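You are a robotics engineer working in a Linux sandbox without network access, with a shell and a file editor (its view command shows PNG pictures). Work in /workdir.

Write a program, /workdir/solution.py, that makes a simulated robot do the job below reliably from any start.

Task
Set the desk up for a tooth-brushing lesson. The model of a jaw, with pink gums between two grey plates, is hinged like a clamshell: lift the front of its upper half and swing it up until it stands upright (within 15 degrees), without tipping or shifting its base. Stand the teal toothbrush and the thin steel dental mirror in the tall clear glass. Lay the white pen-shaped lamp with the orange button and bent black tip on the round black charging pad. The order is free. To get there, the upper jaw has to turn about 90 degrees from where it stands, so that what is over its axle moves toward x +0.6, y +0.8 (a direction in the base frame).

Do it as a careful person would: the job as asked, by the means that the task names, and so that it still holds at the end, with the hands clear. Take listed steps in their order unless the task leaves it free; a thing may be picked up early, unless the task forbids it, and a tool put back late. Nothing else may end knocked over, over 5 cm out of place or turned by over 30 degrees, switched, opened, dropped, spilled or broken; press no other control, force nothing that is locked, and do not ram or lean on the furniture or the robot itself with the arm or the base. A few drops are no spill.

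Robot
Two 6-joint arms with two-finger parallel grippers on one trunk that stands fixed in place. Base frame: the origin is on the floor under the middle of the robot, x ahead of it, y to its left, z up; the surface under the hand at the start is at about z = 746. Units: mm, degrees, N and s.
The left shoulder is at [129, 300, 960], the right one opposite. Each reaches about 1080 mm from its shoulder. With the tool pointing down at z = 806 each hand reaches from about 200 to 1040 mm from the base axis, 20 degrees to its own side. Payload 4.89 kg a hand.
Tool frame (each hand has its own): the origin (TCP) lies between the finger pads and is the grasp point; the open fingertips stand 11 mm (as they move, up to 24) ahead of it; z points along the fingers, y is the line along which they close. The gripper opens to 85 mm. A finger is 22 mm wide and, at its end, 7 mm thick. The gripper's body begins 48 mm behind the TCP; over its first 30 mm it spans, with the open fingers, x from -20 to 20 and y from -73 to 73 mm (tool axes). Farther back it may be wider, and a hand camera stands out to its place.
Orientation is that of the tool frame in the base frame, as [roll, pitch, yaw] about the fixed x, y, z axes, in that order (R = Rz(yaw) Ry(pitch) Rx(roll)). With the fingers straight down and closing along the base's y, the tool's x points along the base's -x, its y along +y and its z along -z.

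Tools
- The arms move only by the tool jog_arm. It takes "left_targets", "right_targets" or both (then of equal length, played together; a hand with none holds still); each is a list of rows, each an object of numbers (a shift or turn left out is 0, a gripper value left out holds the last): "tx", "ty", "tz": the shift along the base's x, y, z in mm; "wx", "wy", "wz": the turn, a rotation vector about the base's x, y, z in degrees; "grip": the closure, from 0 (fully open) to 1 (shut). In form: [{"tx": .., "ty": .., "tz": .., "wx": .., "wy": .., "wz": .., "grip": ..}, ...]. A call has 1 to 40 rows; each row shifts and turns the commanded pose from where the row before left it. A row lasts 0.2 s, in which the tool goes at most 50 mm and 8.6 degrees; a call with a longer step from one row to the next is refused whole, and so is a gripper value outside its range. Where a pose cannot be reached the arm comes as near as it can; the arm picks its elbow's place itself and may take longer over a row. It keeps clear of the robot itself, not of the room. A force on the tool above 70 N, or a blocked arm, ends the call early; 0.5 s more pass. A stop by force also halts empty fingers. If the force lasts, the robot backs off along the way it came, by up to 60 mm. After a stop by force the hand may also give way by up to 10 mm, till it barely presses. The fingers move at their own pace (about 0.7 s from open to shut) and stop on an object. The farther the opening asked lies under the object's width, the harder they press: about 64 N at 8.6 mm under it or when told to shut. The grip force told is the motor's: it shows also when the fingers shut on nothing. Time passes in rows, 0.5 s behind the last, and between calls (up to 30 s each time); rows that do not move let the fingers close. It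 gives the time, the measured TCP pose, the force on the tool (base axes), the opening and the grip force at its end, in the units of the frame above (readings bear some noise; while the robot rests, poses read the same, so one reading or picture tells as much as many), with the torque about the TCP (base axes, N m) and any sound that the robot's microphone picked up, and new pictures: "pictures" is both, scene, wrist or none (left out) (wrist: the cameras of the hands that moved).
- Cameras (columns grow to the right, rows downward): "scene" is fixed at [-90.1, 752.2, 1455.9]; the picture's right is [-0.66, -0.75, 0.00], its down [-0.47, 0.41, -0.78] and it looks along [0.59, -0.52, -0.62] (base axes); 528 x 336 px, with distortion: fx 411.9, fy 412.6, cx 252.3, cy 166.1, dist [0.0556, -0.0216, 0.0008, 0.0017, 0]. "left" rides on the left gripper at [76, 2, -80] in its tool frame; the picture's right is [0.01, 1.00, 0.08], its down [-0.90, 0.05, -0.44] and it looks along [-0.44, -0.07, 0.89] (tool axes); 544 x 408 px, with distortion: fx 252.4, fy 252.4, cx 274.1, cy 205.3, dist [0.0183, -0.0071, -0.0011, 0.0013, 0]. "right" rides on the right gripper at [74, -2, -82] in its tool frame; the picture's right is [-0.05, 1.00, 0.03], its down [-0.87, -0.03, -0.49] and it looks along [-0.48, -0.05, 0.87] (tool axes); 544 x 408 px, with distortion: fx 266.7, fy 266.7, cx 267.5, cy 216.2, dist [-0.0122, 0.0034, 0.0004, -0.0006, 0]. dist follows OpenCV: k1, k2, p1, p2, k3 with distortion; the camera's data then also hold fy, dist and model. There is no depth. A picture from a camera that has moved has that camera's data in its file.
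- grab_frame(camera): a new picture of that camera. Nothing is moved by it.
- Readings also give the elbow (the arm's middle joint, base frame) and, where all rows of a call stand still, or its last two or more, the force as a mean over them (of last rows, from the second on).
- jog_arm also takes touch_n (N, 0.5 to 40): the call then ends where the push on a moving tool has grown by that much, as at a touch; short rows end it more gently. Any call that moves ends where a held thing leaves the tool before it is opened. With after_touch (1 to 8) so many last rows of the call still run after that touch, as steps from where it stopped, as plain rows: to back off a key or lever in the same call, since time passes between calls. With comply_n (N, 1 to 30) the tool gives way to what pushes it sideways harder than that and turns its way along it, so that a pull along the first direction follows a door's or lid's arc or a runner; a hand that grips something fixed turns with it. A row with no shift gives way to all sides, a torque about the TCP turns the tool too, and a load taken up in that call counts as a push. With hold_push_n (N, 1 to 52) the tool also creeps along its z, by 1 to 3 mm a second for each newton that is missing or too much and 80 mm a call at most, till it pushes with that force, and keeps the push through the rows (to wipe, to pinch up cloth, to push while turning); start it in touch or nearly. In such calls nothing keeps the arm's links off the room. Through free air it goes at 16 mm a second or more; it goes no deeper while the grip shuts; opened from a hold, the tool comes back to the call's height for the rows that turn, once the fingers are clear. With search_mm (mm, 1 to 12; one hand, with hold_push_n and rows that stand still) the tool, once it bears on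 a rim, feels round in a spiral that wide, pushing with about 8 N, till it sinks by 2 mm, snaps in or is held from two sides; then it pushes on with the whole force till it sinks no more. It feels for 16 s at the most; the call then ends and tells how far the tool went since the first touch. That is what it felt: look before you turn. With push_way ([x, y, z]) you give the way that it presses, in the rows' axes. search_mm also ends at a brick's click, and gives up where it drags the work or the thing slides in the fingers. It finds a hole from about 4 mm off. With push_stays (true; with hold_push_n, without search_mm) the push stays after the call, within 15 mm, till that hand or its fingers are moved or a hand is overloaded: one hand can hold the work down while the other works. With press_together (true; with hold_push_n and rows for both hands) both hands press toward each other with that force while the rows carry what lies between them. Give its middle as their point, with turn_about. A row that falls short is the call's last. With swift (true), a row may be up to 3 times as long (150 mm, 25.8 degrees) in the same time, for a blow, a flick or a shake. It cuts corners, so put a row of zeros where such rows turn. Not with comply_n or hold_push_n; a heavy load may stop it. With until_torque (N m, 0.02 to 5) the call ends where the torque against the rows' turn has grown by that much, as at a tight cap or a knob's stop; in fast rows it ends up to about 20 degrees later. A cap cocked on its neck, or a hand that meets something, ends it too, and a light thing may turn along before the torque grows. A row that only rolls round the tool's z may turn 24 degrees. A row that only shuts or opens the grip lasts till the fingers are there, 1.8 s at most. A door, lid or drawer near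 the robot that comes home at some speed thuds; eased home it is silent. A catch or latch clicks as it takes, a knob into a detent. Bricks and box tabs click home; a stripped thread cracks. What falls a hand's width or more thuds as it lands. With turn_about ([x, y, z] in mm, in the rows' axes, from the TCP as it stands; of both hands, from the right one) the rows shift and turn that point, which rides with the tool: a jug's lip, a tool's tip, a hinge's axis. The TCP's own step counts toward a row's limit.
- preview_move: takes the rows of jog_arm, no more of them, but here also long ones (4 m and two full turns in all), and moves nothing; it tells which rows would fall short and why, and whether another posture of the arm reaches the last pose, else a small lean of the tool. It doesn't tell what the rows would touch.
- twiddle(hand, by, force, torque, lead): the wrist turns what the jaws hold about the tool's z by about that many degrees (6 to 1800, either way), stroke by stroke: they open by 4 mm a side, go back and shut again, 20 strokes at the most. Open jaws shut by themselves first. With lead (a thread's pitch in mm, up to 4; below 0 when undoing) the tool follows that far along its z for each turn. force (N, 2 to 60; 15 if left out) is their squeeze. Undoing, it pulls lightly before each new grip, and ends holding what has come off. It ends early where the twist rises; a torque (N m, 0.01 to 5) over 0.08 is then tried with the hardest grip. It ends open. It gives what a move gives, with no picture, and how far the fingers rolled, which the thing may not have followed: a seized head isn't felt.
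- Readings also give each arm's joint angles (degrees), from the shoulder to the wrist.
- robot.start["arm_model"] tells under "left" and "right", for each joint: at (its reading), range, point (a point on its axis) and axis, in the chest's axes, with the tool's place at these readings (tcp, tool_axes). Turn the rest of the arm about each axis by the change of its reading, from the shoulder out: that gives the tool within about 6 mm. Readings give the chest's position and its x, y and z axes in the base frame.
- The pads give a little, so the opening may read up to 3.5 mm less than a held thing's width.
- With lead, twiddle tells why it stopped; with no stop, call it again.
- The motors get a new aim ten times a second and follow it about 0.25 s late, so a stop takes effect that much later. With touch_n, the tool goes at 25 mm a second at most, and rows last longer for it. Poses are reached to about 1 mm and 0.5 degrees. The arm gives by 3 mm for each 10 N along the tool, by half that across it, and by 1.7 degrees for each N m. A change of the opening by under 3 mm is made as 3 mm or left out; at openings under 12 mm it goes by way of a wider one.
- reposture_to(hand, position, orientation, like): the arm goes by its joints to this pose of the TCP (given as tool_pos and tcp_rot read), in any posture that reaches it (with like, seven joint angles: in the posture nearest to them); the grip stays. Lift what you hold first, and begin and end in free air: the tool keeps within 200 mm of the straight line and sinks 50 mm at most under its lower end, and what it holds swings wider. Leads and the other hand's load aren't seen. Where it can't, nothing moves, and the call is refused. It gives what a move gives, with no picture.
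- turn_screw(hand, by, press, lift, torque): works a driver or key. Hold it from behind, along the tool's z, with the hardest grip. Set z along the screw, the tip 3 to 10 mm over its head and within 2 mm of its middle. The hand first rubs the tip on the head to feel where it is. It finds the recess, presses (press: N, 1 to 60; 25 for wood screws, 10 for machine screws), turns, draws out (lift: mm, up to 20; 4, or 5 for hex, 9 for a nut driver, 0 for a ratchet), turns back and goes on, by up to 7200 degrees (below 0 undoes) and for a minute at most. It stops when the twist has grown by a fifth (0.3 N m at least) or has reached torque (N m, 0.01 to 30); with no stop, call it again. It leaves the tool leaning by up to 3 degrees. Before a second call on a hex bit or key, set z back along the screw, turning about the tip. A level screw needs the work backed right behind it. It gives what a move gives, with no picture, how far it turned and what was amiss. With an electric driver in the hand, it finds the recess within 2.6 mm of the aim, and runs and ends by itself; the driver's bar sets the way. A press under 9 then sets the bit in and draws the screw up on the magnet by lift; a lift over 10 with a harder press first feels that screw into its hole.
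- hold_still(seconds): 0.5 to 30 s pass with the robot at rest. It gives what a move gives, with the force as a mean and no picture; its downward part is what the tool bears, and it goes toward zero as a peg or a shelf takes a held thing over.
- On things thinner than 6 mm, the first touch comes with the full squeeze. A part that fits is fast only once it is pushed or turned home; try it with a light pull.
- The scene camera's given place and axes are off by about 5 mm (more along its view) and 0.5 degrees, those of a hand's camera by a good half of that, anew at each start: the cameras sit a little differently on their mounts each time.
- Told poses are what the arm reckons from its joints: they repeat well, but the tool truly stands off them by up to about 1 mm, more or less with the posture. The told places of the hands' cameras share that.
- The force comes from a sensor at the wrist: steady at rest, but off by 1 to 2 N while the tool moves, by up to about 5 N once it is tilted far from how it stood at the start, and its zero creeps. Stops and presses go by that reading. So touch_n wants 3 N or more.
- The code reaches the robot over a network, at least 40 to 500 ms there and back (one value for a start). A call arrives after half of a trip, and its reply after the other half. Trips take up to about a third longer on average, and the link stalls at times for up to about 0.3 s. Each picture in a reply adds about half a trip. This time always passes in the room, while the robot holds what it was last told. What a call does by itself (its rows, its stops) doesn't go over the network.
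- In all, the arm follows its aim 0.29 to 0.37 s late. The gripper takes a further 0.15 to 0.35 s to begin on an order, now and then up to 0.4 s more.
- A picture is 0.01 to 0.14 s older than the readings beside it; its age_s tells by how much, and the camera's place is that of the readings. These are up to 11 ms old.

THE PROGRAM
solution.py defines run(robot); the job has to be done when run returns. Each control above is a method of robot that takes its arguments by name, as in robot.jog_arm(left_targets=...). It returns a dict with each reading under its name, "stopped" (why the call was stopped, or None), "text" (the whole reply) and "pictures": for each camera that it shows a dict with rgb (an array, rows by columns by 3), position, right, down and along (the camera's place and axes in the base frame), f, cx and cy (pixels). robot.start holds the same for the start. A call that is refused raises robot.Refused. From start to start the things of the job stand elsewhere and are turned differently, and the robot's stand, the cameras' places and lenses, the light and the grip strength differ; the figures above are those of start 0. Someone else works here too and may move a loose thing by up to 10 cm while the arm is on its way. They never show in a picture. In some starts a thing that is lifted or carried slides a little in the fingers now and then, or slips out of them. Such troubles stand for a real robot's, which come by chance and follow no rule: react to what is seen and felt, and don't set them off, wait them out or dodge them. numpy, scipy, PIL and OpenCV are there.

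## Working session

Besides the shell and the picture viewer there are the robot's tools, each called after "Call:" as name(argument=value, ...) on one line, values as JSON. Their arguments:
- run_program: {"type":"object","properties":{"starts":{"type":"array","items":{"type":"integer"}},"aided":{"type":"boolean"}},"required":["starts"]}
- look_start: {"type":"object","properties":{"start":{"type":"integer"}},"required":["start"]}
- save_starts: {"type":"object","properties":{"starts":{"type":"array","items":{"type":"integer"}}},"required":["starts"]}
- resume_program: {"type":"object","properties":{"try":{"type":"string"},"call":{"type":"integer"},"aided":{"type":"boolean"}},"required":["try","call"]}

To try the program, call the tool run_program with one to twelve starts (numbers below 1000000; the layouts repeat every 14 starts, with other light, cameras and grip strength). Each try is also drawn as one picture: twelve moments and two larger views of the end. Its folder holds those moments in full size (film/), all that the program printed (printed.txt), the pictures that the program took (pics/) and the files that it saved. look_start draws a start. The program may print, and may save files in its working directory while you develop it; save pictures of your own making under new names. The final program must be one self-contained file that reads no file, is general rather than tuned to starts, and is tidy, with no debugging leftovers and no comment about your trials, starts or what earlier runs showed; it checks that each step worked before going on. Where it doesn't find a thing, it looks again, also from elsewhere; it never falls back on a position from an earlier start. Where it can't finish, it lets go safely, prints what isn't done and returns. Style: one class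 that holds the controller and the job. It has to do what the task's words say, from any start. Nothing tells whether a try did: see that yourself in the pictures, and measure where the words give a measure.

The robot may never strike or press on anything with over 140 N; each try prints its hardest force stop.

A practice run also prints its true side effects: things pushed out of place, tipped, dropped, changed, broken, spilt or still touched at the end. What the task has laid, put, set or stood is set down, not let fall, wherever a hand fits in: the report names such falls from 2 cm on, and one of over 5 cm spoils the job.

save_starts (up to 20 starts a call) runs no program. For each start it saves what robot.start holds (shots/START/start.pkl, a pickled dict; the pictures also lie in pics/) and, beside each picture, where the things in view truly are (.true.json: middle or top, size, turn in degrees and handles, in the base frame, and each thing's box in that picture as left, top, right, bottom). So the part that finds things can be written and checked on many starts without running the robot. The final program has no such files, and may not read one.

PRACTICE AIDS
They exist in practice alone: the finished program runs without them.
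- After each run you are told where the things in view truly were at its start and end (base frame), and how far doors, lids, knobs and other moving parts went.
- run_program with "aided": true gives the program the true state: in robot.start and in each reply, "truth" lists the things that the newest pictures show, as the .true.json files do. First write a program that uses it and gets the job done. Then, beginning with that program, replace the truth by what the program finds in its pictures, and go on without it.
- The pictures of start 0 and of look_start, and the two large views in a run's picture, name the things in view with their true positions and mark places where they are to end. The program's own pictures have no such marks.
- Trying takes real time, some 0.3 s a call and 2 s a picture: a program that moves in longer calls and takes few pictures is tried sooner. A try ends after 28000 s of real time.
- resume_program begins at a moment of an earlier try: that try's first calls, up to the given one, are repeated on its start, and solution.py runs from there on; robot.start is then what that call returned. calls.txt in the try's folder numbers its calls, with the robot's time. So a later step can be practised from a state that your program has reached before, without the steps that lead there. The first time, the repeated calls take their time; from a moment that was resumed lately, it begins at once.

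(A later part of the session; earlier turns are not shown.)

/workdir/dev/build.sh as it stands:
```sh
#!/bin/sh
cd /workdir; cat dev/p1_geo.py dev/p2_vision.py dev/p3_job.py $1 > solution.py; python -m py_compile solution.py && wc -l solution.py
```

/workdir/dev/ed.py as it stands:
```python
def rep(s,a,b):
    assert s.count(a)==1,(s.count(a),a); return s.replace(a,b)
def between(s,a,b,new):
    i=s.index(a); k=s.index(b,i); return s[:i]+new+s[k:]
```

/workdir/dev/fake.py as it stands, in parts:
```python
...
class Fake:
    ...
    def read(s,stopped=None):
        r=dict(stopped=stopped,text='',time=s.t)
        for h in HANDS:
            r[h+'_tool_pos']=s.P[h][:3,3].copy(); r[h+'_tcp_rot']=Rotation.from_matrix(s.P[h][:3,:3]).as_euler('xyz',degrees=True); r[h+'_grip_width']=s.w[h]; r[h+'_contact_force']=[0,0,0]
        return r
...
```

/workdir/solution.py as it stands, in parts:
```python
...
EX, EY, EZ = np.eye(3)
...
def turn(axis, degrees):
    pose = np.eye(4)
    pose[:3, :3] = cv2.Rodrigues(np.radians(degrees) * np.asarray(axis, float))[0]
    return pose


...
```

Call:
run_program(starts=[56,57,58,59,60,61,62,63,64,65,66,67])

```text
start 56: the program ran to its end; ended at 431 s after 218 calls; force stops 0; side effects: none; picture: runs/019_start56/film.png
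truly, at the start (base frame, mm): upper jaw middle [460.0, 198.0, 793.0], turned to -0.0 degrees (shut 0.0, open 95.0); toothbrush middle [406.0, 385.0, 753.0], turned 156.0 degrees; tall glass middle [639.0, 174.0, 816.0], turned 39.0 degrees; mouth mirror middle [433.0, 570.0, 753.0], turned 96.0 degrees; curing light middle [611.0, 65.0, 757.0], turned -3.0 degrees; charging pad top [539.0, -119.0, 757.0], turned -84.0 degrees; sterilising start button middle [730.0, 497.0, 853.0], slid to -0.0 (shut 0.0, open 2.0); mixing time dial middle [693.0, 383.0, 815.0], turned to -50.0 degrees (shut -50.0, open 50.0); microwave start button middle [488.0, 830.0, 955.0], slid to -0.0 (shut 0.0, open 2.0); cement capsule middle [524.0, 394.0, 753.0], turned 159.0 degrees; cement capsule middle [585.0, 471.0, 753.0], turned 147.0 degrees; capsule mixer hood middle [786.0, 347.0, 860.0], turned to -0.0 degrees (shut 0.0, open 85.0)
truly, at the end (base frame, mm): upper jaw middle [490.0, 239.0, 842.0], turned to 94.0 degrees (shut 0.0, open 95.0); toothbrush middle [644.0, 174.0, 845.0], turned 145.0 degrees; tall glass middle [639.0, 174.0, 816.0], turned 39.0 degrees; mouth mirror middle [623.0, 179.0, 830.0], turned 161.0 degrees; curing light middle [547.0, -133.0, 768.0], turned -48.0 degrees; charging pad top [539.0, -119.0, 757.0], turned -84.0 degrees; bath lid middle [568.0, -388.0, 941.0], turned -84.0 degrees; ultrasonic bath middle [568.0, -388.0, 836.0], turned -84.0 degrees; jaw model middle [462.0, 202.0, 771.0], turned -37.0 degrees; ultrasonic bath timer knob middle [475.0, -431.0, 778.0], turned to 0.0 degrees (shut 0.0, open 270.0); curing light button middle [550.0, -129.0, 781.0], slid to -0.0 (shut 0.0, open 2.0); cement capsule middle [569.0, 297.0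, 753.0], turned -168.0 degrees; cement capsule middle [524.0, 394.0, 753.0], turned 159.0 degrees; mixer start button middle [706.0, 289.0, 810.0], slid to -0.0 (shut 0.0, open 2.0); mixing time dial middle [693.0, 383.0, 815.0], turned to -50.0 degrees (shut -50.0, open 50.0); charging pad middle [539.0, -119.0, 751.0], turned -84.0 degrees
truly, parts that move: upper jaw turns from 0 (shut) to 95 (open) degrees: -0 at the start, -0 to 94 on the way, 94 at the end; sterilising start button slides from 0 (shut) to 2 (open) mm: -0 at the start, -0 to -0 on the way, -0 at the end; mixing time dial turns from -50 (shut) to 50 (open) degrees: -50 at the start, -50 to -50 on the way, -50 at the end; microwave start button slides from 0 (shut) to 2 (open) mm: -0 at the start, -0 to -0 on the way, -0 at the end; capsule mixer hood turns from 0 (shut) to 85 (open) degrees: -0 at the start, -0 to -0 on the way, -0 at the end; sterilising box drawer slides from 0 (shut) to 125 (open) mm: 0 at the start, 0 to 0 on the way, 0 at the end; mixer start button slides from 0 (shut) to 2 (open) mm: -0 at the start, -0 to -0 on the way, -0 at the end; curing light button slides from 0 (shut) to 2 (open) mm: -0 at the start, -0 to -0 on the way, -0 at the end

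start 57: the program ran to its end; ended at 534 s after 257 calls; force stops 0; side effects: none; picture: runs/019_start57/film.png
truly, at the start (base frame, mm): upper jaw middle [487.0, 156.0, 792.0], turned to -0.0 degrees (shut 0.0, open 95.0); toothbrush middle [470.0, 285.0, 752.0], turned 159.0 degrees; tall glass middle [568.0, 25.0, 815.0], turned 164.0 degrees; mouth mirror middle [520.0, 515.0, 752.0], turned 84.0 degrees; curing light middle [483.0, 0.0, 755.0], turned -103.0 degrees; charging pad top [508.0, -194.0, 756.0], turned -94.0 degrees; microwave start button middle [616.0, 750.0, 954.0], slid to -0.0 (shut 0.0, open 2.0); curing light button middle [487.0, 0.0, 768.0], slid to -0.0 (shut 0.0, open 2.0)
truly, at the end (base frame, mm): upper jaw middle [538.0, 150.0, 841.0], turned to 88.2 degrees (shut 0.0, open 95.0); toothbrush middle [572.0, 20.0, 843.0], turned -19.0 degrees; tall glass middle [568.0, 25.0, 815.0], turned 164.0 degrees; mouth mirror middle [566.0, 34.0, 828.0], turned -47.0 degrees; curing light middle [500.0, -209.0, 767.0], turned -101.0 degrees; charging pad top [508.0, -194.0, 756.0], turned -94.0 degrees; bath lid middle [491.0, -464.0, 940.0], turned -94.0 degrees; instrument tray middle [495.0, 506.0, 751.0], turned 170.0 degrees; cement capsule middle [572.0, 302.0, 751.0], turned 170.0 degrees; ultrasonic bath middle [491.0, -464.0, 834.0], turned -94.0 degrees; cement capsule middle [625.0, 339.0, 751.0], turned -176.0 degrees
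truly, parts that move: upper jaw turns from 0 (shut) to 95 (open) degrees: -0 at the start, -0 to 88.2 on the way, 88.2 at the end; microwave start button slides from 0 (shut) to 2 (open) mm: -0 at the start, -0 to -0 on the way, -0 at the end; curing light button slides from 0 (shut) to 2 (open) mm: -0 at the start, -0 to -0 on the way, -0 at the end; sterilising start button slides from 0 (shut) to 2 (open) mm: -0 at the start, -0 to -0 on the way, -0 at the end; mixing time dial turns from -50 (shut) to 50 (open) degrees: -50 at the start, -50 to -50 on the way, -50 at the end; microwave stop button slides from 0 (shut) to 2 (open) mm: -0 at the start, -0 to -0 on the way, -0 at the end; sterilising box drawer slides from 0 (shut) to 125 (open) mm: 0 at the start, 0 to 0 on the way, 0 at the end; mixer start button slides from 0 (shut) to 2 (open) mm: -0 at the start, -0 to -0 on the way, -0 at the end
Setback: the lamp is no longer where it was
Setback: the toothbrush did not come to stand on the bottom of the glass

start 58: the program ran to its end; ended at 385 s after 211 calls; force stops 0; side effects: none; picture: runs/019_start58/film.png
truly, at the start (base frame, mm): upper jaw middle [458.0, 146.0, 801.0], turned to -0.0 degrees (shut 0.0, open 95.0); toothbrush middle [385.0, 199.0, 761.0], turned 91.0 degrees; tall glass middle [381.0, 35.0, 823.0], turned 36.0 degrees; mouth mirror middle [479.0, 505.0, 761.0], turned 77.0 degrees; curing light middle [556.0, 56.0, 764.0], turned -7.0 degrees; charging pad top [478.0, -196.0, 765.0], turned -94.0 degrees; microwave time dial middle [578.0, 771.0, 1070.0], turned to 0.0 degrees (shut 0.0, open 330.0); charging pad middle [478.0, -196.0, 759.0], turned -94.0 degrees; microwave start button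 middle [586.0, 748.0, 963.0], slid to -0.0 (shut 0.0, open 2.0); curing light button middle [556.0, 60.0, 777.0], slid to -0.0 (shut 0.0, open 2.0); sterilising start button middle [769.0, 380.0, 861.0], slid to -0.0 (shut 0.0, open 2.0); bath lid middle [461.0, -466.0, 949.0], turned -94.0 degrees; charging pad plug middle [939.0, -148.0, 953.0], turned -94.0 degrees; wax heat dial middle [729.0, 33.0, 780.0], turned to 0.0 degrees (shut 0.0, open 120.0); mixing time dial middle [713.0, 273.0, 823.0], turned to -50.0 degrees (shut -50.0, open 50.0); microwave stop button middle [589.0, 792.0, 963.0], slid to -0.0 (shut 0.0, open 2.0)
truly, at the end (base frame, mm): upper jaw middle [506.0, 143.0, 849.0], turned to 93.1 degrees (shut 0.0, open 95.0); toothbrush middle [376.0, 26.0, 852.0], turned 108.0 degrees; tall glass middle [381.0, 35.0, 823.0], turned 36.0 degrees; mouth mirror middle [388.0, 41.0, 837.0], turned 131.0 degrees; curing light middle [488.0, -178.0, 776.0], turned 69.0 degrees; charging pad top [478.0, -196.0, 765.0], turned -94.0 degrees; bath lid middle [461.0, -466.0, 949.0], turned -94.0 degrees; microwave time dial middle [578.0, 771.0, 1070.0], turned to 0.0 degrees (shut 0.0, open 330.0); ultrasonic bath middle [461.0, -466.0, 843.0], turned -94.0 degrees; curing light button middle [484.0, -178.0, 789.0], slid to -0.0 (shut 0.0, open 2.0); instrument tray middle [468.0, 495.0, 760.0], turned 176.0 degrees; charging pad middle [478.0, -196.0, 759.0], turned -94.0 degrees; ultrasonic bath timer knob middle [363.0, -493.0, 785.0], turned to 0.0 degrees (shut 0.0, open 270.0); cement capsule middle [595.0, 337.0, 760.0], turned -176.0 degrees; sterilising start button middle [769.0, 380.0, 861.0], slid to -0.0 (shut 0.0, open 2.0)
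truly, parts that move: upper jaw turns from 0 (shut) to 95 (open) degrees: -0 at the start, -0 to 93.1 on the way, 93.1 at the end; microwave time dial turns from 0 (shut) to 330 (open) degrees: 0 at the start, 0 to 0 on the way, 0 at the end; microwave start button slides from 0 (shut) to 2 (open) mm: -0 at the start, -0 to -0 on the way, -0 at the end; curing light button slides from 0 (shut) to 2 (open) mm: -0 at the start, -0 to -0 on the way, -0 at the end; sterilising start button slides from 0 (shut) to 2 (open) mm: -0 at the start, -0 to -0 on the way, -0 at the end; wax heat dial turns from 0 (shut) to 120 (open) degrees: 0 at the start, 0 to 0 on the way, 0 at the end; mixing time dial turns from -50 (shut) to 50 (open) degrees: -50 at the start, -50 to -50 on the way, -50 at the end; microwave stop button slides from 0 (shut) to 2 (open) mm: -0 at the start, -0 to -0 on the way, -0 at the end

start 59: the program ran to its end; ended at 478 s after 232 calls; force stops 0; side effects: none; picture: runs/019_start59/film.png
truly, at the start (base frame, mm): upper jaw middle [483.0, 150.0, 793.0], turned to -0.0 degrees (shut 0.0, open 95.0); toothbrush middle [492.0, 311.0, 752.0], turned 136.0 degrees; tall glass middle [510.0, 44.0, 815.0], turned -129.0 degrees; mouth mirror middle [507.0, 515.0, 752.0], turned -102.0 degrees; curing light middle [383.0, -26.0, 756.0], turned -85.0 degrees; charging pad top [513.0, -185.0, 756.0], turned -94.0 degrees; microwave time dial middle [605.0, 783.0, 1061.0], turned to 0.0 degrees (shut 0.0, open 330.0); microwave start button middle [613.0, 760.0, 954.0], slid to -0.0 (shut 0.0, open 2.0); charging pad middle [513.0, -185.0, 751.0], turned -94.0 degrees; instrument tray middle [497.0, 530.0, 752.0], turned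 170.0 degrees; sterilising start button middle [799.0, 394.0, 853.0], slid to -0.0 (shut 0.0, open 2.0); bath lid middle [499.0, -454.0, 940.0], turned -94.0 degrees; cement capsule middle [565.0, 337.0, 752.0], turned -116.0 degrees; wax heat dial middle [762.0, 46.0, 772.0], turned to 0.0 degrees (shut 0.0, open 120.0); cement capsule middle [626.0, 349.0, 752.0], turned -176.0 degrees; mixing time dial middle [744.0, 287.0, 815.0], turned to -50.0 degrees (shut -50.0, open 50.0)
truly, at the end (base frame, mm): upper jaw middle [535.0, 157.0, 841.0], turned to 88.2 degrees (shut 0.0, open 95.0); toothbrush middle [515.0, 53.0, 844.0], turned 63.0 degrees; tall glass middle [511.0, 43.0, 815.0], turned -129.0 degrees; mouth mirror middle [503.0, 37.0, 827.0], turned -86.0 degrees; curing light middle [510.0, -199.0, 767.0], turned -86.0 degrees; charging pad top [513.0, -185.0, 756.0], turned -94.0 degrees; bath lid middle [499.0, -454.0, 940.0], turned -94.0 degrees; microwave time dial middle [605.0, 783.0, 1061.0], turned to 0.0 degrees (shut 0.0, open 330.0); ultrasonic bath middle [499.0, -454.0, 835.0], turned -94.0 degrees; curing light button middle [514.0, -198.0, 780.0], slid to -0.0 (shut 0.0, open 2.0); ultrasonic bath timer knob middle [400.0, -482.0, 777.0], turned to 0.0 degrees (shut 0.0, open 270.0); microwave start button middle [613.0, 760.0, 954.0], slid to -0.0 (shut 0.0, open 2.0); charging pad middle [513.0, -185.0, 751.0], turned -94.0 degrees
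truly, parts that move: upper jaw turns from 0 (shut) to 95 (open) degrees: -0 at the start, -0 to 88.3 on the way, 88.2 at the end; microwave time dial turns from 0 (shut) to 330 (open) degrees: 0 at the start, 0 to 0 on the way, 0 at the end; microwave start button slides from 0 (shut) to 2 (open) mm: -0 at the start, -0 to -0 on the way, -0 at the end; sterilising start button slides from 0 (shut) to 2 (open) mm: -0 at the start, -0 to -0 on the way, -0 at the end; wax heat dial turns from 0 (shut) to 120 (open) degrees: 0 at the start, 0 to 0 on the way, 0 at the end; mixing time dial turns from -50 (shut) to 50 (open) degrees: -50 at the start, -50 to -50 on the way, -50 at the end; mixer start button slides from 0 (shut) to 2 (open) mm: -0 at the start, -0 to -0 on the way, -0 at the end; capsule mixer hood turns from 0 (shut) to 85 (open) degrees: -0 at the start, -0 to -0 on the way, -0 at the end
Setback: the fingers met something beside the mirror

start 60: the program ran to its end; ended at 493 s after 251 calls; force stops 0; side effects: none; picture: runs/019_start60/film.png
truly, at the start (base frame, mm): upper jaw middle [842.0, -437.0, 802.0], turned to -0.0 degrees (shut 0.0, open 95.0); toothbrush middle [933.0, -337.0, 762.0], turned -3.0 degrees; tall glass middle [899.0, -681.0, 824.0], turned -41.0 degrees; mouth mirror middle [1096.0, -253.0, 762.0], turned 38.0 degrees; curing light middle [713.0, -581.0, 765.0], turned -29.0 degrees; charging pad top [602.0, -699.0, 766.0], turned -140.0 degrees; bath lid middle [397.0, -875.0, 950.0], turned -140.0 degrees
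truly, at the end (base frame, mm): upper jaw middle [846.0, -487.0, 850.0], turned to 91.7 degrees (shut 0.0, open 95.0); toothbrush middle [895.0, -662.0, 853.0], turned 100.0 degrees; tall glass middle [897.0, -674.0, 824.0], turned -42.0 degrees; mouth mirror middle [895.0, -681.0, 836.0], turned -59.0 degrees; curing light middle [591.0, -710.0, 777.0], turned -119.0 degrees; charging pad top [602.0, -699.0, 766.0], turned -140.0 degrees; bath lid middle [397.0, -875.0, 950.0], turned -140.0 degrees; ultrasonic bath middle [397.0, -875.0, 844.0], turned -140.0 degrees; curing light button middle [595.0, -711.0, 789.0], slid to -0.0 (shut 0.0, open 2.0); ultrasonic bath timer knob middle [309.0, -823.0, 786.0], turned to 0.0 degrees (shut 0.0, open 270.0); charging pad middle [602.0, -699.0, 760.0], turned -140.0 degrees
truly, parts that move: upper jaw turns from 0 (shut) to 95 (open) degrees: -0 at the start, -0 to 91.7 on the way, 91.7 at the end; curing light button slides from 0 (shut) to 2 (open) mm: -0 at the start, -0 to -0 on the way, -0 at the end; wax heat dial turns from 0 (shut) to 120 (open) degrees: 0 at the start, 0 to 0 on the way, 0 at the end; mixer start button slides from 0 (shut) to 2 (open) mm: -0 at the start, -0 to -0 on the way, -0 at the end; mixing time dial turns from -50 (shut) to 50 (open) degrees: -50 at the start, -50 to -50 on the way, -50 at the end; left study desk drawer slides from 0 (shut) to 425 (open) mm: 0 at the start, 0 to 0 on the way, 0 at the end; capsule mixer hood turns from 0 (shut) to 85 (open) degrees: -0 at the start, -0 to -0 on the way, -0 at the end; sterilising start button slides from 0 (shut) to 2 (open) mm: -0 at the start, -0 to -0 on the way, -0 at the end

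start 61: the program ran to its end; ended at 473 s after 230 calls; force stops 0; side effects: none; picture: runs/019_start61/film.png
truly, at the start (base frame, mm): upper jaw middle [485.0, 127.0, 793.0], turned to -0.0 degrees (shut 0.0, open 95.0); toothbrush middle [497.0, 320.0, 753.0], turned 0.0 degrees; tall glass middle [663.0, 136.0, 815.0], turned 176.0 degrees; mouth mirror middle [545.0, 456.0, 753.0], turned 98.0 degrees; curing light middle [482.0, 25.0, 756.0], turned 16.0 degrees; charging pad top [498.0, -212.0, 757.0], turned -96.0 degrees; sterilising start button middle [807.0, 354.0, 853.0], slid to -0.0 (shut 0.0, open 2.0); mixing time dial middle [748.0, 250.0, 815.0], turned to -50.0 degrees (shut -50.0, open 50.0); charging pad middle [498.0, -212.0, 751.0], turned -96.0 degrees; curing light button middle [480.0, 28.0, 769.0], slid to -0.0 (shut 0.0, open 2.0); microwave start button middle [636.0, 728.0, 955.0], slid to -0.0 (shut 0.0, open 2.0); cement capsule middle [632.0, 317.0, 752.0], turned -178.0 degrees; cement capsule middle [575.0, 261.0, 752.0], turned -117.0 degrees; instrument tray middle [515.0, 477.0, 752.0], turned 175.0 degrees; cement capsule middle [644.0, 285.0, 752.0], turned -179.0 degrees; bath lid middle [472.0, -481.0, 941.0], turned -96.0 degrees
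truly, at the end (base frame, mm): upper jaw middle [522.0, 156.0, 842.0], turned to 86.9 degrees (shut 0.0, open 95.0); toothbrush middle [673.0, 131.0, 844.0], turned 65.0 degrees; tall glass middle [663.0, 136.0, 815.0], turned 176.0 degrees; mouth mirror middle [650.0, 144.0, 829.0], turned 116.0 degrees; curing light middle [494.0, -229.0, 768.0], turned -86.0 degrees; charging pad top [498.0, -212.0, 757.0], turned -96.0 degrees; bath lid middle [472.0, -481.0, 941.0], turned -96.0 degrees; curing light button middle [498.0, -227.0, 781.0], slid to -0.0 (shut 0.0, open 2.0); ultrasonic bath middle [472.0, -481.0, 835.0], turned -96.0 degrees; jaw model middle [490.0, 132.0, 770.0], turned -53.0 degrees; cement capsule middle [575.0, 261.0, 752.0], turned -117.0 degrees; charging pad middle [498.0, -212.0, 751.0], turned -96.0 degrees; cement capsule middle [587.0, 197.0, 752.0], turned 134.0 degrees; cement capsule middle [632.0, 317.0, 752.0], turned -178.0 degrees; cement capsule middle [644.0, 285.0, 752.0], turned -179.0 degrees
truly, parts that move: upper jaw turns from 0 (shut) to 95 (open) degrees: -0 at the start, -0 to 86.9 on the way, 86.9 at the end; sterilising start button slides from 0 (shut) to 2 (open) mm: -0 at the start, -0 to -0 on the way, -0 at the end; mixing time dial turns from -50 (shut) to 50 (open) degrees: -50 at the start, -50 to -50 on the way, -50 at the end; curing light button slides from 0 (shut) to 2 (open) mm: -0 at the start, -0 to -0 on the way, -0 at the end; microwave start button slides from 0 (shut) to 2 (open) mm: -0 at the start, -0 to -0 on the way, -0 at the end; microwave stop button slides from 0 (shut) to 2 (open) mm: -0 at the start, -0 to -0 on the way, -0 at the end; sterilising box drawer slides from 0 (shut)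 to 125 (open) mm: 0 at the start, 0 to 0 on the way, 0 at the end; mixer start button slides from 0 (shut) to 2 (open) mm: -0 at the start, -0 to -0 on the way, -0 at the end
Setback: the lamp is no longer where it was

start 62: the program ran to its end; ended at 465 s after 227 calls; force stops 0; side effects: none; picture: runs/019_start62/film.png
truly, at the start (base frame, mm): upper jaw middle [450.0, 233.0, 807.0], turned to -0.0 degrees (shut 0.0, open 95.0); toothbrush middle [345.0, 325.0, 767.0], turned 91.0 degrees; tall glass middle [561.0, 73.0, 829.0], turned -130.0 degrees; mouth mirror middle [425.0, 600.0, 767.0], turned 110.0 degrees; curing light middle [445.0, 138.0, 770.0], turned 8.0 degrees; charging pad top [512.0, -108.0, 771.0], turned -85.0 degrees; curing light button middle [443.0, 142.0, 783.0], slid to -0.0 (shut 0.0, open 2.0); charging pad middle [512.0, -108.0, 765.0], turned -85.0 degrees; jaw model middle [458.0, 234.0, 784.0], turned -87.0 degrees; microwave start button middle [479.0, 842.0, 968.0], slid to -0.0 (shut 0.0, open 2.0)
truly, at the end (base frame, mm): upper jaw middle [496.0, 237.0, 855.0], turned to 95.0 degrees (shut 0.0, open 95.0); toothbrush middle [565.0, 66.0, 858.0], turned 60.0 degrees; tall glass middle [561.0, 73.0, 829.0], turned -130.0 degrees; mouth mirror middle [558.0, 86.0, 843.0], turned 102.0 degrees; curing light middle [515.0, -123.0, 782.0], turned -67.0 degrees; charging pad top [512.0, -108.0, 771.0], turned -86.0 degrees; bath lid middle [535.0, -377.0, 955.0], turned -85.0 degrees; microwave start button middle [479.0, 842.0, 968.0], slid to -0.0 (shut 0.0, open 2.0); ultrasonic bath middle [535.0, -377.0, 849.0], turned -85.0 degrees; microwave stop button middle [475.0, 886.0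, 968.0], slid to -0.0 (shut 0.0, open 2.0); ultrasonic bath timer knob middle [441.0, -418.0, 791.0], turned to 0.0 degrees (shut 0.0, open 270.0); curing light button middle [518.0, -121.0, 794.0], slid to -0.0 (shut 0.0, open 2.0); ultrasonic bath power button middle [452.0, -478.0, 785.0], slid to -0.0 (shut 0.0, open 2.0); charging pad middle [512.0, -108.0, 765.0], turned -86.0 degrees
truly, parts that move: upper jaw turns from 0 (shut) to 95 (open) degrees: -0 at the start, -0 to 95 on the way, 95 at the end; curing light button slides from 0 (shut) to 2 (open) mm: -0 at the start, -0 to -0 on the way, -0 at the end; microwave start button slides from 0 (shut) to 2 (open) mm: -0 at the start, -0 to -0 on the way, -0 at the end; sterilising start button slides from 0 (shut) to 2 (open) mm: -0 at the start, -0 to -0 on the way, -0 at the end; mixing time dial turns from -50 (shut) to 50 (open) degrees: -50 at the start, -50 to -50 on the way, -50 at the end; microwave stop button slides from 0 (shut) to 2 (open) mm: -0 at the start, -0 to -0 on the way, -0 at the end; sterilising box drawer slides from 0 (shut) to 125 (open) mm: 0 at the start, 0 to 0 on the way, 0 at the end; mixer start button slides from 0 (shut) to 2 (open) mm: -0 at the start, -0 to -0 on the way, -0 at the end

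start 63: the program ran to its end; ended at 408 s after 210 calls; force stops 0; side effects: none; picture: runs/019_start63/film.png
truly, at the start (base frame, mm): upper jaw middle [470.0, 183.0, 791.0], turned to -0.0 degrees (shut 0.0, open 95.0); toothbrush middle [383.0, 275.0, 750.0], turned -94.0 degrees; tall glass middle [660.0, 13.0, 813.0], turned -130.0 degrees; mouth mirror middle [485.0, 574.0, 750.0], turned 85.0 degrees; curing light middle [577.0, 86.0, 754.0], turned -87.0 degrees; charging pad top [493.0, -156.0, 754.0], turned -92.0 degrees; microwave time dial middle [568.0, 813.0, 1059.0], turned to 0.0 degrees (shut 0.0, open 330.0); microwave start button middle [576.0, 791.0, 952.0], slid to -0.0 (shut 0.0, open 2.0); sterilising start button middle [768.0, 428.0, 851.0], slid to -0.0 (shut 0.0, open 2.0); cement capsule middle [583.0, 420.0, 750.0], turned 156.0 degrees; microwave stop button middle [578.0, 835.0, 952.0], slid to -0.0 (shut 0.0, open 2.0); mixing time dial middle [715.0, 320.0, 813.0], turned to -50.0 degrees (shut -50.0, open 50.0); instrument tray middle [467.0, 564.0, 750.0], turned -178.0 degrees; charging pad middle [493.0, -156.0, 749.0], turned -92.0 degrees; bath lid middle [483.0, -426.0, 938.0], turned -92.0 degrees; cement capsule middle [562.0, 318.0, 750.0], turned -144.0 degrees
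truly, at the end (base frame, mm): upper jaw middle [517.0, 166.0, 839.0], turned to 91.6 degrees (shut 0.0, open 95.0); toothbrush middle [669.0, 9.0, 842.0], turned 79.0 degrees; tall glass middle [660.0, 13.0, 813.0], turned -130.0 degrees; mouth mirror middle [646.0, 23.0, 827.0], turned 158.0 degrees; curing light middle [500.0, -134.0, 765.0], turned 77.0 degrees; charging pad top [493.0, -156.0, 754.0], turned -92.0 degrees; bath lid middle [483.0, -426.0, 938.0], turned -92.0 degrees; cement capsule middle [562.0, 318.0, 750.0], turned -144.0 degrees; cement capsule middle [583.0, 420.0, 750.0], turned 156.0 degrees; cement capsule middle [581.0, 267.0, 750.0], turned -140.0 degrees; ultrasonic bath middle [483.0, -426.0, 833.0], turned -92.0 degrees; mixing time dial middle [715.0, 320.0, 813.0], turned to -50.0 degrees (shut -50.0, open 50.0); instrument tray middle [467.0, 564.0, 750.0], turned -178.0 degrees; jaw model middle [474.0, 180.0, 768.0], turned -109.0 degrees; sterilising start button middle [768.0, 428.0, 851.0], slid to -0.0 (shut 0.0, open 2.0)
truly, parts that move: upper jaw turns from 0 (shut) to 95 (open) degrees: -0 at the start, -0 to 91.6 on the way, 91.6 at the end; microwave time dial turns from 0 (shut) to 330 (open) degrees: 0 at the start, 0 to 0 on the way, 0 at the end; microwave start button slides from 0 (shut) to 2 (open) mm: -0 at the start, -0 to -0 on the way, -0 at the end; sterilising start button slides from 0 (shut) to 2 (open) mm: -0 at the start, -0 to -0 on the way, -0 at the end; microwave stop button slides from 0 (shut) to 2 (open) mm: -0 at the start, -0 to -0 on the way, -0 at the end; mixing time dial turns from -50 (shut) to 50 (open) degrees: -50 at the start, -50 to -50 on the way, -50 at the end; mixer start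 button slides from 0 (shut) to 2 (open) mm: -0 at the start, -0 to -0 on the way, -0 at the end; capsule mixer hood turns from 0 (shut) to 85 (open) degrees: -0 at the start, -0 to -0 on the way, -0 at the end

start 64: the program ran to its end; ended at 403 s after 214 calls; force stops 0; side effects: none; picture: runs/019_start64/film.png
truly, at the start (base frame, mm): upper jaw middle [448.0, 232.0, 795.0], turned to -0.0 degrees (shut 0.0, open 95.0); toothbrush middle [424.0, 427.0, 755.0], turned 178.0 degrees; tall glass middle [491.0, 133.0, 817.0], turned 87.0 degrees; mouth mirror middle [441.0, 600.0, 755.0], turned 107.0 degrees; curing light middle [427.0, 26.0, 758.0], turned -161.0 degrees; charging pad top [523.0, -93.0, 759.0], turned -85.0 degrees; curing light button middle [429.0, 22.0, 771.0], slid to -0.0 (shut 0.0, open 2.0); charging pad middle [523.0, -93.0, 753.0], turned -85.0 degrees; jaw model middle [456.0, 236.0, 772.0], turned -69.0 degrees; cement capsule middle [512.0, 381.0, 754.0], turned 162.0 degrees; instrument tray middle [414.0, 612.0, 754.0], turned -171.0 degrees; cement capsule middle [556.0, 452.0, 754.0], turned -167.0 degrees; cement capsule middle [548.0, 290.0, 754.0], turned -115.0 degrees; mixing time dial middle [682.0, 407.0, 817.0], turned to -50.0 degrees (shut -50.0, open 50.0)
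truly, at the end (base frame, mm): upper jaw middle [497.0, 251.0, 843.0], turned to 87.2 degrees (shut 0.0, open 95.0); toothbrush middle [494.0, 125.0, 846.0], turned -120.0 degrees; tall glass middle [491.0, 133.0, 817.0], turned 87.0 degrees; mouth mirror middle [481.0, 137.0, 831.0], turned -161.0 degrees; curing light middle [511.0, -105.0, 770.0], turned -117.0 degrees; charging pad top [523.0, -93.0, 759.0], turned -85.0 degrees; bath lid middle [548.0, -362.0, 943.0], turned -85.0 degrees; ultrasonic bath middle [548.0, -362.0, 837.0], turned -85.0 degrees; jaw model middle [459.0, 236.0, 772.0], turned -69.0 degrees; ultrasonic bath timer knob middle [455.0, -404.0, 779.0], turned to 0.0 degrees (shut 0.0, open 270.0); cement capsule middle [548.0, 290.0, 754.0], turned -115.0 degrees; cement capsule middle [512.0, 381.0, 754.0], turned 162.0 degrees; mixer start button middle [695.0, 313.0, 812.0], slid to -0.0 (shut 0.0, open 2.0); curing light button middle [515.0, -106.0, 782.0], slid to -0.0 (shut 0.0, open 2.0); mixing time dial middle [682.0, 407.0, 817.0], turned to -50.0 degrees (shut -50.0, open 50.0); ultrasonic bath power button middle [466.0, -464.0, 773.0], slid to -0.0 (shut 0.0, open 2.0)
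truly, parts that move: upper jaw turns from 0 (shut) to 95 (open) degrees: -0 at the start, -0 to 87.2 on the way, 87.2 at the end; curing light button slides from 0 (shut) to 2 (open) mm: -0 at the start, -0 to -0 on the way, -0 at the end; mixing time dial turns from -50 (shut) to 50 (open) degrees: -50 at the start, -50 to -50 on the way, -50 at the end; wax heat dial turns from 0 (shut) to 120 (open) degrees: 0 at the start, 0 to 0 on the way, 0 at the end; sterilising start button slides from 0 (shut) to 2 (open) mm: -0 at the start, -0 to -0 on the way, -0 at the end; microwave time dial turns from 0 (shut) to 330 (open) degrees: 0 at the start, 0 to 0 on the way, 0 at the end; mixer start button slides from 0 (shut) to 2 (open) mm: -0 at the start, -0 to -0 on the way, -0 at the end; capsule mixer hood turns from 0 (shut) to 85 (open) degrees: -0 at the start, -0 to -0 on the way, -0 at the end

start 65: the program ran to its end; ended at 386 s after 213 calls; force stops 0; side effects: none; picture: runs/019_start65/film.png
truly, at the start (base frame, mm): upper jaw middle [463.0, 179.0, 794.0], turned to -0.0 degrees (shut 0.0, open 95.0); toothbrush middle [455.0, 357.0, 754.0], turned 119.0 degrees; tall glass middle [603.0, 32.0, 816.0], turned 166.0 degrees; mouth mirror middle [442.0, 557.0, 754.0], turned 61.0 degrees; curing light middle [413.0, 70.0, 757.0], turned -10.0 degrees; charging pad top [500.0, -151.0, 758.0], turned -89.0 degrees; microwave time dial middle [522.0, 821.0, 1063.0], turned to 0.0 degrees (shut 0.0, open 330.0); microwave start button middle [532.0, 799.0, 955.0], slid to -0.0 (shut 0.0, open 2.0); curing light button middle [412.0, 74.0, 770.0], slid to -0.0 (shut 0.0, open 2.0); charging pad middle [500.0, -151.0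, 752.0], turned -89.0 degrees; sterilising start button middle [744.0, 446.0, 854.0], slid to -0.0 (shut 0.0, open 2.0); microwave stop button middle [531.0, 843.0, 955.0], slid to -0.0 (shut 0.0, open 2.0); instrument tray middle [427.0, 557.0, 753.0], turned 164.0 degrees; cement capsule middle [574.0, 389.0, 753.0], turned -171.0 degrees; mixing time dial middle [696.0, 336.0, 816.0], turned to -50.0 degrees (shut -50.0, open 50.0); bath lid middle [505.0, -421.0, 942.0], turned -89.0 degrees
truly, at the end (base frame, mm): upper jaw middle [505.0, 208.0, 842.0], turned to 92.7 degrees (shut 0.0, open 95.0); toothbrush middle [609.0, 32.0, 845.0], turned 153.0 degrees; tall glass middle [603.0, 32.0, 816.0], turned 166.0 degrees; mouth mirror middle [591.0, 40.0, 830.0], turned 179.0 degrees; curing light middle [517.0, -155.0, 769.0], turned -10.0 degrees; charging pad top [500.0, -151.0, 758.0], turned -89.0 degrees; bath lid middle [505.0, -421.0, 942.0], turned -89.0 degrees; jaw model middle [467.0, 182.0, 771.0], turned -57.0 degrees; cement capsule middle [534.0, 335.0, 753.0], turned 153.0 degrees; cement capsule middle [581.0, 273.0, 753.0], turned -122.0 degrees; mixing time dial middle [696.0, 336.0, 816.0], turned to -50.0 degrees (shut -50.0, open 50.0); cement capsule middle [574.0, 357.0, 753.0], turned -171.0 degrees; mixer start button middle [702.0, 241.0, 811.0], slid to -0.0 (shut 0.0, open 2.0); cement capsule middle [574.0, 389.0, 753.0], turned -171.0 degrees; ultrasonic bath middle [505.0, -421.0, 836.0], turned -89.0 degrees
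truly, parts that move: upper jaw turns from 0 (shut) to 95 (open) degrees: -0 at the start, -0 to 92.7 on the way, 92.7 at the end; microwave time dial turns from 0 (shut) to 330 (open) degrees: 0 at the start, 0 to 0 on the way, 0 at the end; microwave start button slides from 0 (shut) to 2 (open) mm: -0 at the start, -0 to -0 on the way, -0 at the end; curing light button slides from 0 (shut) to 2 (open) mm: -0 at the start, -0 to -0 on the way, -0 at the end; sterilising start button slides from 0 (shut) to 2 (open) mm: -0 at the start, -0 to -0 on the way, -0 at the end; microwave stop button slides from 0 (shut) to 2 (open) mm: -0 at the start, -0 to -0 on the way, -0 at the end; mixing time dial turns from -50 (shut) to 50 (open) degrees: -50 at the start, -50 to -50 on the way, -50 at the end; mixer start button slides from 0 (shut) to 2 (open) mm: -0 at the start, -0 to -0 on the way, -0 at the end

start 66: the program ran to its end; ended at 481 s after 221 calls; force stops 0; side effects: none; picture: runs/019_start66/film.png
truly, at the start (base frame, mm): upper jaw middle [479.0, 149.0, 790.0], turned to -0.0 degrees (shut 0.0, open 95.0); toothbrush middle [459.0, 280.0, 750.0], turned -52.0 degrees; tall glass middle [656.0, 90.0, 812.0], turned -85.0 degrees; mouth mirror middle [562.0, 492.0, 750.0], turned 58.0 degrees; curing light middle [453.0, -21.0, 753.0], turned -134.0 degrees; charging pad top [487.0, -194.0, 754.0], turned -97.0 degrees; curing light button middle [457.0, -23.0, 766.0], slid to -0.0 (shut 0.0, open 2.0); charging pad middle [487.0, -194.0, 748.0], turned -97.0 degrees; jaw model middle [487.0, 145.0, 767.0], turned -122.0 degrees; wax heat dial middle [748.0, 23.0, 769.0], turned to 0.0 degrees (shut 0.0, open 120.0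)
truly, at the end (base frame, mm): upper jaw middle [519.0, 125.0, 839.0], turned to 87.8 degrees (shut 0.0, open 95.0); toothbrush middle [664.0, 89.0, 841.0], turned -121.0 degrees; tall glass middle [656.0, 90.0, 812.0], turned -85.0 degrees; mouth mirror middle [647.0, 94.0, 826.0], turned 180.0 degrees; curing light middle [474.0, -204.0, 765.0], turned -119.0 degrees; charging pad top [487.0, -194.0, 754.0], turned -97.0 degrees; bath lid middle [458.0, -463.0, 938.0], turned -97.0 degrees; ultrasonic bath middle [458.0, -463.0, 832.0], turned -97.0 degrees; curing light button middle [478.0, -205.0, 778.0], slid to -0.0 (shut 0.0, open 2.0); jaw model middle [484.0, 147.0, 767.0], turned -123.0 degrees; cement capsule middle [566.0, 220.0, 749.0], turned 175.0 degrees; cement capsule middle [580.0, 277.0, 749.0], turned 164.0 degrees; charging pad middle [487.0, -194.0, 748.0], turned -97.0 degrees; cement capsule middle [616.0, 353.0, 749.0], turned -162.0 degrees
truly, parts that move: upper jaw turns from 0 (shut) to 95 (open) degrees: -0 at the start, -0 to 87.8 on the way, 87.8 at the end; curing light button slides from 0 (shut) to 2 (open) mm: -0 at the start, -0 to -0 on the way, -0 at the end; wax heat dial turns from 0 (shut) to 120 (open) degrees: 0 at the start, 0 to 0 on the way, 0 at the end; microwave start button slides from 0 (shut) to 2 (open) mm: -0 at the start, -0 to -0 on the way, -0 at the end; sterilising start button slides from 0 (shut) to 2 (open) mm: -0 at the start, -0 to -0 on the way, -0 at the end; mixing time dial turns from -50 (shut) to 50 (open) degrees: -50 at the start, -50 to -50 on the way, -50 at the end; sterilising box drawer slides from 0 (shut) to 125 (open) mm: 0 at the start, 0 to 0 on the way, 0 at the end; mixer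 start button slides from 0 (shut) to 2 (open) mm: -0 at the start, -0 to -0 on the way, -0 at the end

start 67: the program ran to its end; ended at 389 s after 214 calls; force stops 0; side effects: none; picture: runs/019_start67/film.png
truly, at the start (base frame, mm): upper jaw middle [496.0, 152.0, 794.0], turned to -0.0 degrees (shut 0.0, open 95.0); toothbrush middle [421.0, 248.0, 754.0], turned -105.0 degrees; tall glass middle [719.0, 12.0, 817.0], turned 157.0 degrees; mouth mirror middle [546.0, 510.0, 754.0], turned 80.0 degrees; curing light middle [535.0, 64.0, 758.0], turned -3.0 degrees; charging pad top [501.0, -196.0, 758.0], turned -96.0 degrees; charging pad middle [501.0, -196.0, 752.0], turned -96.0 degrees; bath lid middle [477.0, -465.0, 942.0], turned -96.0 degrees; curing light button middle [534.0, 68.0, 770.0], slid to -0.0 (shut 0.0, open 2.0); wax heat dial middle [759.0, 26.0, 774.0], turned to 0.0 degrees (shut 0.0, open 120.0); charging pad plug middle [963.0, -161.0, 947.0], turned -96.0 degrees; cement capsule middle [577.0, 283.0, 754.0], turned 143.0 degrees; charging pad cord middle [820.0, -165.0, 776.0]
truly, at the end (base frame, mm): upper jaw middle [549.0, 156.0, 843.0], turned to 86.8 degrees (shut 0.0, open 95.0); toothbrush middle [728.0, 8.0, 846.0], turned 153.0 degrees; tall glass middle [719.0, 12.0, 817.0], turned 157.0 degrees; mouth mirror middle [710.0, 19.0, 831.0], turned 132.0 degrees; curing light middle [511.0, -175.0, 769.0], turned 71.0 degrees; charging pad top [501.0, -196.0, 758.0], turned -96.0 degrees; microwave time dial middle [628.0, 768.0, 1063.0], turned to 0.0 degrees (shut 0.0, open 330.0); microwave start button middle [635.0, 745.0, 956.0], slid to -0.0 (shut 0.0, open 2.0); bath lid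 middle [477.0, -465.0, 942.0], turned -96.0 degrees; ultrasonic bath middle [477.0, -465.0, 837.0], turned -96.0 degrees; curing light button middle [507.0, -175.0, 782.0], slid to -0.0 (shut 0.0, open 2.0); charging pad middle [501.0, -196.0, 752.0], turned -96.0 degrees; ultrasonic bath timer knob middle [378.0, -489.0, 779.0], turned to 0.0 degrees (shut 0.0, open 270.0)
truly, parts that move: upper jaw turns from 0 (shut) to 95 (open) degrees: -0 at the start, -0 to 87.1 on the way, 86.8 at the end; curing light button slides from 0 (shut) to 2 (open) mm: -0 at the start, -0 to -0 on the way, -0 at the end; wax heat dial turns from 0 (shut) to 120 (open) degrees: 0 at the start, 0 to 0 on the way, 0 at the end; microwave start button slides from 0 (shut) to 2 (open) mm: -0 at the start, -0 to -0 on the way, -0 at the end; sterilising start button slides from 0 (shut) to 2 (open) mm: -0 at the start, -0 to -0 on the way, -0 at the end; microwave time dial turns from 0 (shut) to 330 (open) degrees: 0 at the start, 0 to 0 on the way, 0 at the end; mixing time dial turns from -50 (shut) to 50 (open) degrees: -50 at the start, -50 to -50 on the way, -50 at the end; sterilising box drawer slides from 0 (shut) to 125 (open) mm: 0 at the start, 0 to 0 on the way, 0 at the end
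```

```bash
cd /workdir; cp solution.py dev/solution_019.py; cd dev; python - <<'E'
from ed import *
s=open('p3_job.py').read()
s=between(s,"        leads = np.interp(angles","        return np.array([self.places[\"jaw\"] @ turn(EY, angle) @ shift","""        leads = np.minimum(3 + (angles - angles[0]) / 16, np.interp(angles, (40, 90), (5.5, 1)))
        pushes = np.interp(angles, (30, 80), (0, 4))
        leads[0] = pushes[0] = 0
""")
open('p3_job.py','w').write(s)
E
cd ..; sed -i 's|^OVER=.*|OVER=lambda a:min(3+a/16,np.interp(a,(40,90),(5.5,1)))|' dev/tail_jaw.py; dev/build.sh dev/tail_jaw.py
```

```text
1481 solution.py
```

Call:
resume_program(try="013_start51", call=131, aided=true)

```text
start 51: the program ran to its end; ended at 302 s after 10 calls; force stops 0; side effects: none; picture: runs/020_start51/film.png
truly, at the start (base frame, mm): upper jaw middle [463.0, 179.0, 794.0], turned to -0.0 degrees (shut 0.0, open 95.0); toothbrush middle [455.0, 357.0, 754.0], turned 119.0 degrees; tall glass middle [603.0, 32.0, 816.0], turned 166.0 degrees; mouth mirror middle [442.0, 557.0, 754.0], turned 61.0 degrees; curing light middle [413.0, 70.0, 757.0], turned -10.0 degrees; charging pad top [500.0, -151.0, 758.0], turned -89.0 degrees; microwave time dial middle [522.0, 821.0, 1063.0], turned to 0.0 degrees (shut 0.0, open 330.0); microwave start button middle [532.0, 799.0, 955.0], slid to -0.0 (shut 0.0, open 2.0); curing light button middle [412.0, 74.0, 770.0], slid to -0.0 (shut 0.0, open 2.0); microwave stop button middle [531.0, 843.0, 955.0], slid to -0.0 (shut 0.0, open 2.0); charging pad middle [500.0, -151.0, 752.0], turned -89.0 degrees; jaw model middle [470.0, 184.0, 771.0], turned -57.0 degrees; bath lid middle [505.0, -421.0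, 942.0], turned -89.0 degrees
truly, at the end (base frame, mm): upper jaw middle [506.0, 213.0, 842.0], turned to 87.5 degrees (shut 0.0, open 95.0); toothbrush middle [455.0, 357.0, 754.0], turned 119.0 degrees; tall glass middle [603.0, 32.0, 816.0], turned 166.0 degrees; mouth mirror middle [442.0, 557.0, 754.0], turned 61.0 degrees; curing light middle [521.0, -154.0, 769.0], turned -1.0 degrees; charging pad top [500.0, -151.0, 758.0], turned -89.0 degrees; jaw model middle [471.0, 191.0, 771.0], turned -58.0 degrees; cement capsule middle [581.0, 273.0, 753.0], turned -122.0 degrees; cement capsule middle [534.0, 335.0, 753.0], turned 153.0 degrees; cement capsule middle [574.0, 357.0, 753.0], turned -171.0 degrees; mixer start button middle [702.0, 241.0, 811.0], slid to -0.0 (shut 0.0, open 2.0); cement capsule middle [574.0, 389.0, 753.0], turned -171.0 degrees; mixing time dial middle [696.0, 336.0, 816.0], turned to -50.0 degrees (shut -50.0, open 50.0); wax heat dial middle [732.0, 97.0, 773.0], turned to 0.0 degrees (shut 0.0, open 120.0); capsule mixer hood middle [787.0, 292.0, 860.0], turned to -0.0 degrees (shut 0.0, open 85.0); capsule mixer middle [770.0, 292.0, 799.0], turned -89.0 degrees
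truly, parts that move: upper jaw turns from 0 (shut) to 95 (open) degrees: -0 at the start, -0 to 87.5 on the way, 87.5 at the end; microwave time dial turns from 0 (shut) to 330 (open) degrees: 0 at the start, 0 to 0 on the way, 0 at the end; microwave start button slides from 0 (shut) to 2 (open) mm: -0 at the start, -0 to -0 on the way, -0 at the end; curing light button slides from 0 (shut) to 2 (open) mm: -0 at the start, -0 to -0 on the way, -0 at the end; microwave stop button slides from 0 (shut) to 2 (open) mm: -0 at the start, -0 to -0 on the way, -0 at the end; mixer start button slides from 0 (shut) to 2 (open) mm: -0 at the start, -0 to -0 on the way, -0 at the end; wax heat dial turns from 0 (shut) to 120 (open) degrees: 0 at the start, 0 to 0 on the way, 0 at the end; mixing time dial turns from -50 (shut) to 50 (open) degrees: -50 at the start, -50 to -50 on the way, -50 at the end
[-85.15   0.06  13.71] [ 0.69 -0.   -0.72] [-1.9, -1.5, 3.4] [-0.06, 0.59, 0.18]
10 11.0 [505.0, 211.0, 792.0] 0 [469.0, 189.0, 771.0] [ 0.27 -0.88  3.9 ] [ 0.22 -0.5   0.06] None
20 20.8 [504.0, 211.0, 792.0] 0 [469.0, 189.0, 771.0] [ 0.77 -1.78  1.8 ] [ 0.25 -0.55 -0.09] None
30 31.2 [504.0, 211.0, 792.0] 0 [469.0, 189.0, 771.0] [-0.19 -1.42  4.1 ] [ 0.36 -0.37 -0.01] None
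40 41.5 [504.0, 210.0, 792.0] 0 [468.0, 189.0, 771.0] [ 1.91 -1.09  3.1 ] [ 0.12 -0.12 -0.13] None
50 48.8 [505.0, 211.0, 792.0] 2 [469.0, 189.0, 773.0] [-1.72 -1.99  5.1 ] [ 0.28 -0.41 -0.03] None
60 57.4 [505.0, 212.0, 792.0] 2 [469.0, 190.0, 773.0] [-0.52  1.98  8.7 ] [-0.34 -0.29  0.07] None
70 66.2 [507.0, 213.0, 792.0] 2 [471.0, 190.0, 773.0] [-0.62 -0.79  8.2 ] [-0.09 -0.19 -0.01] None
80 77.1 [507.0, 213.0, 792.0] 1 [472.0, 191.0, 772.0] [-1.01  0.28 12.8 ] [0.22 0.01 0.06] None
90 87.4 [506.0, 213.0, 792.0] 0 [471.0, 191.0, 771.0] [ 0.12 -0.19 11.8 ] [-0.09  0.31  0.04] None
open 87.5 [507.0, 213.0, 792.0] 0 [471.0, 191.0, 771.0] [2.18 0.28 0.3 ] [-0.05  0.21  0.01] None
```

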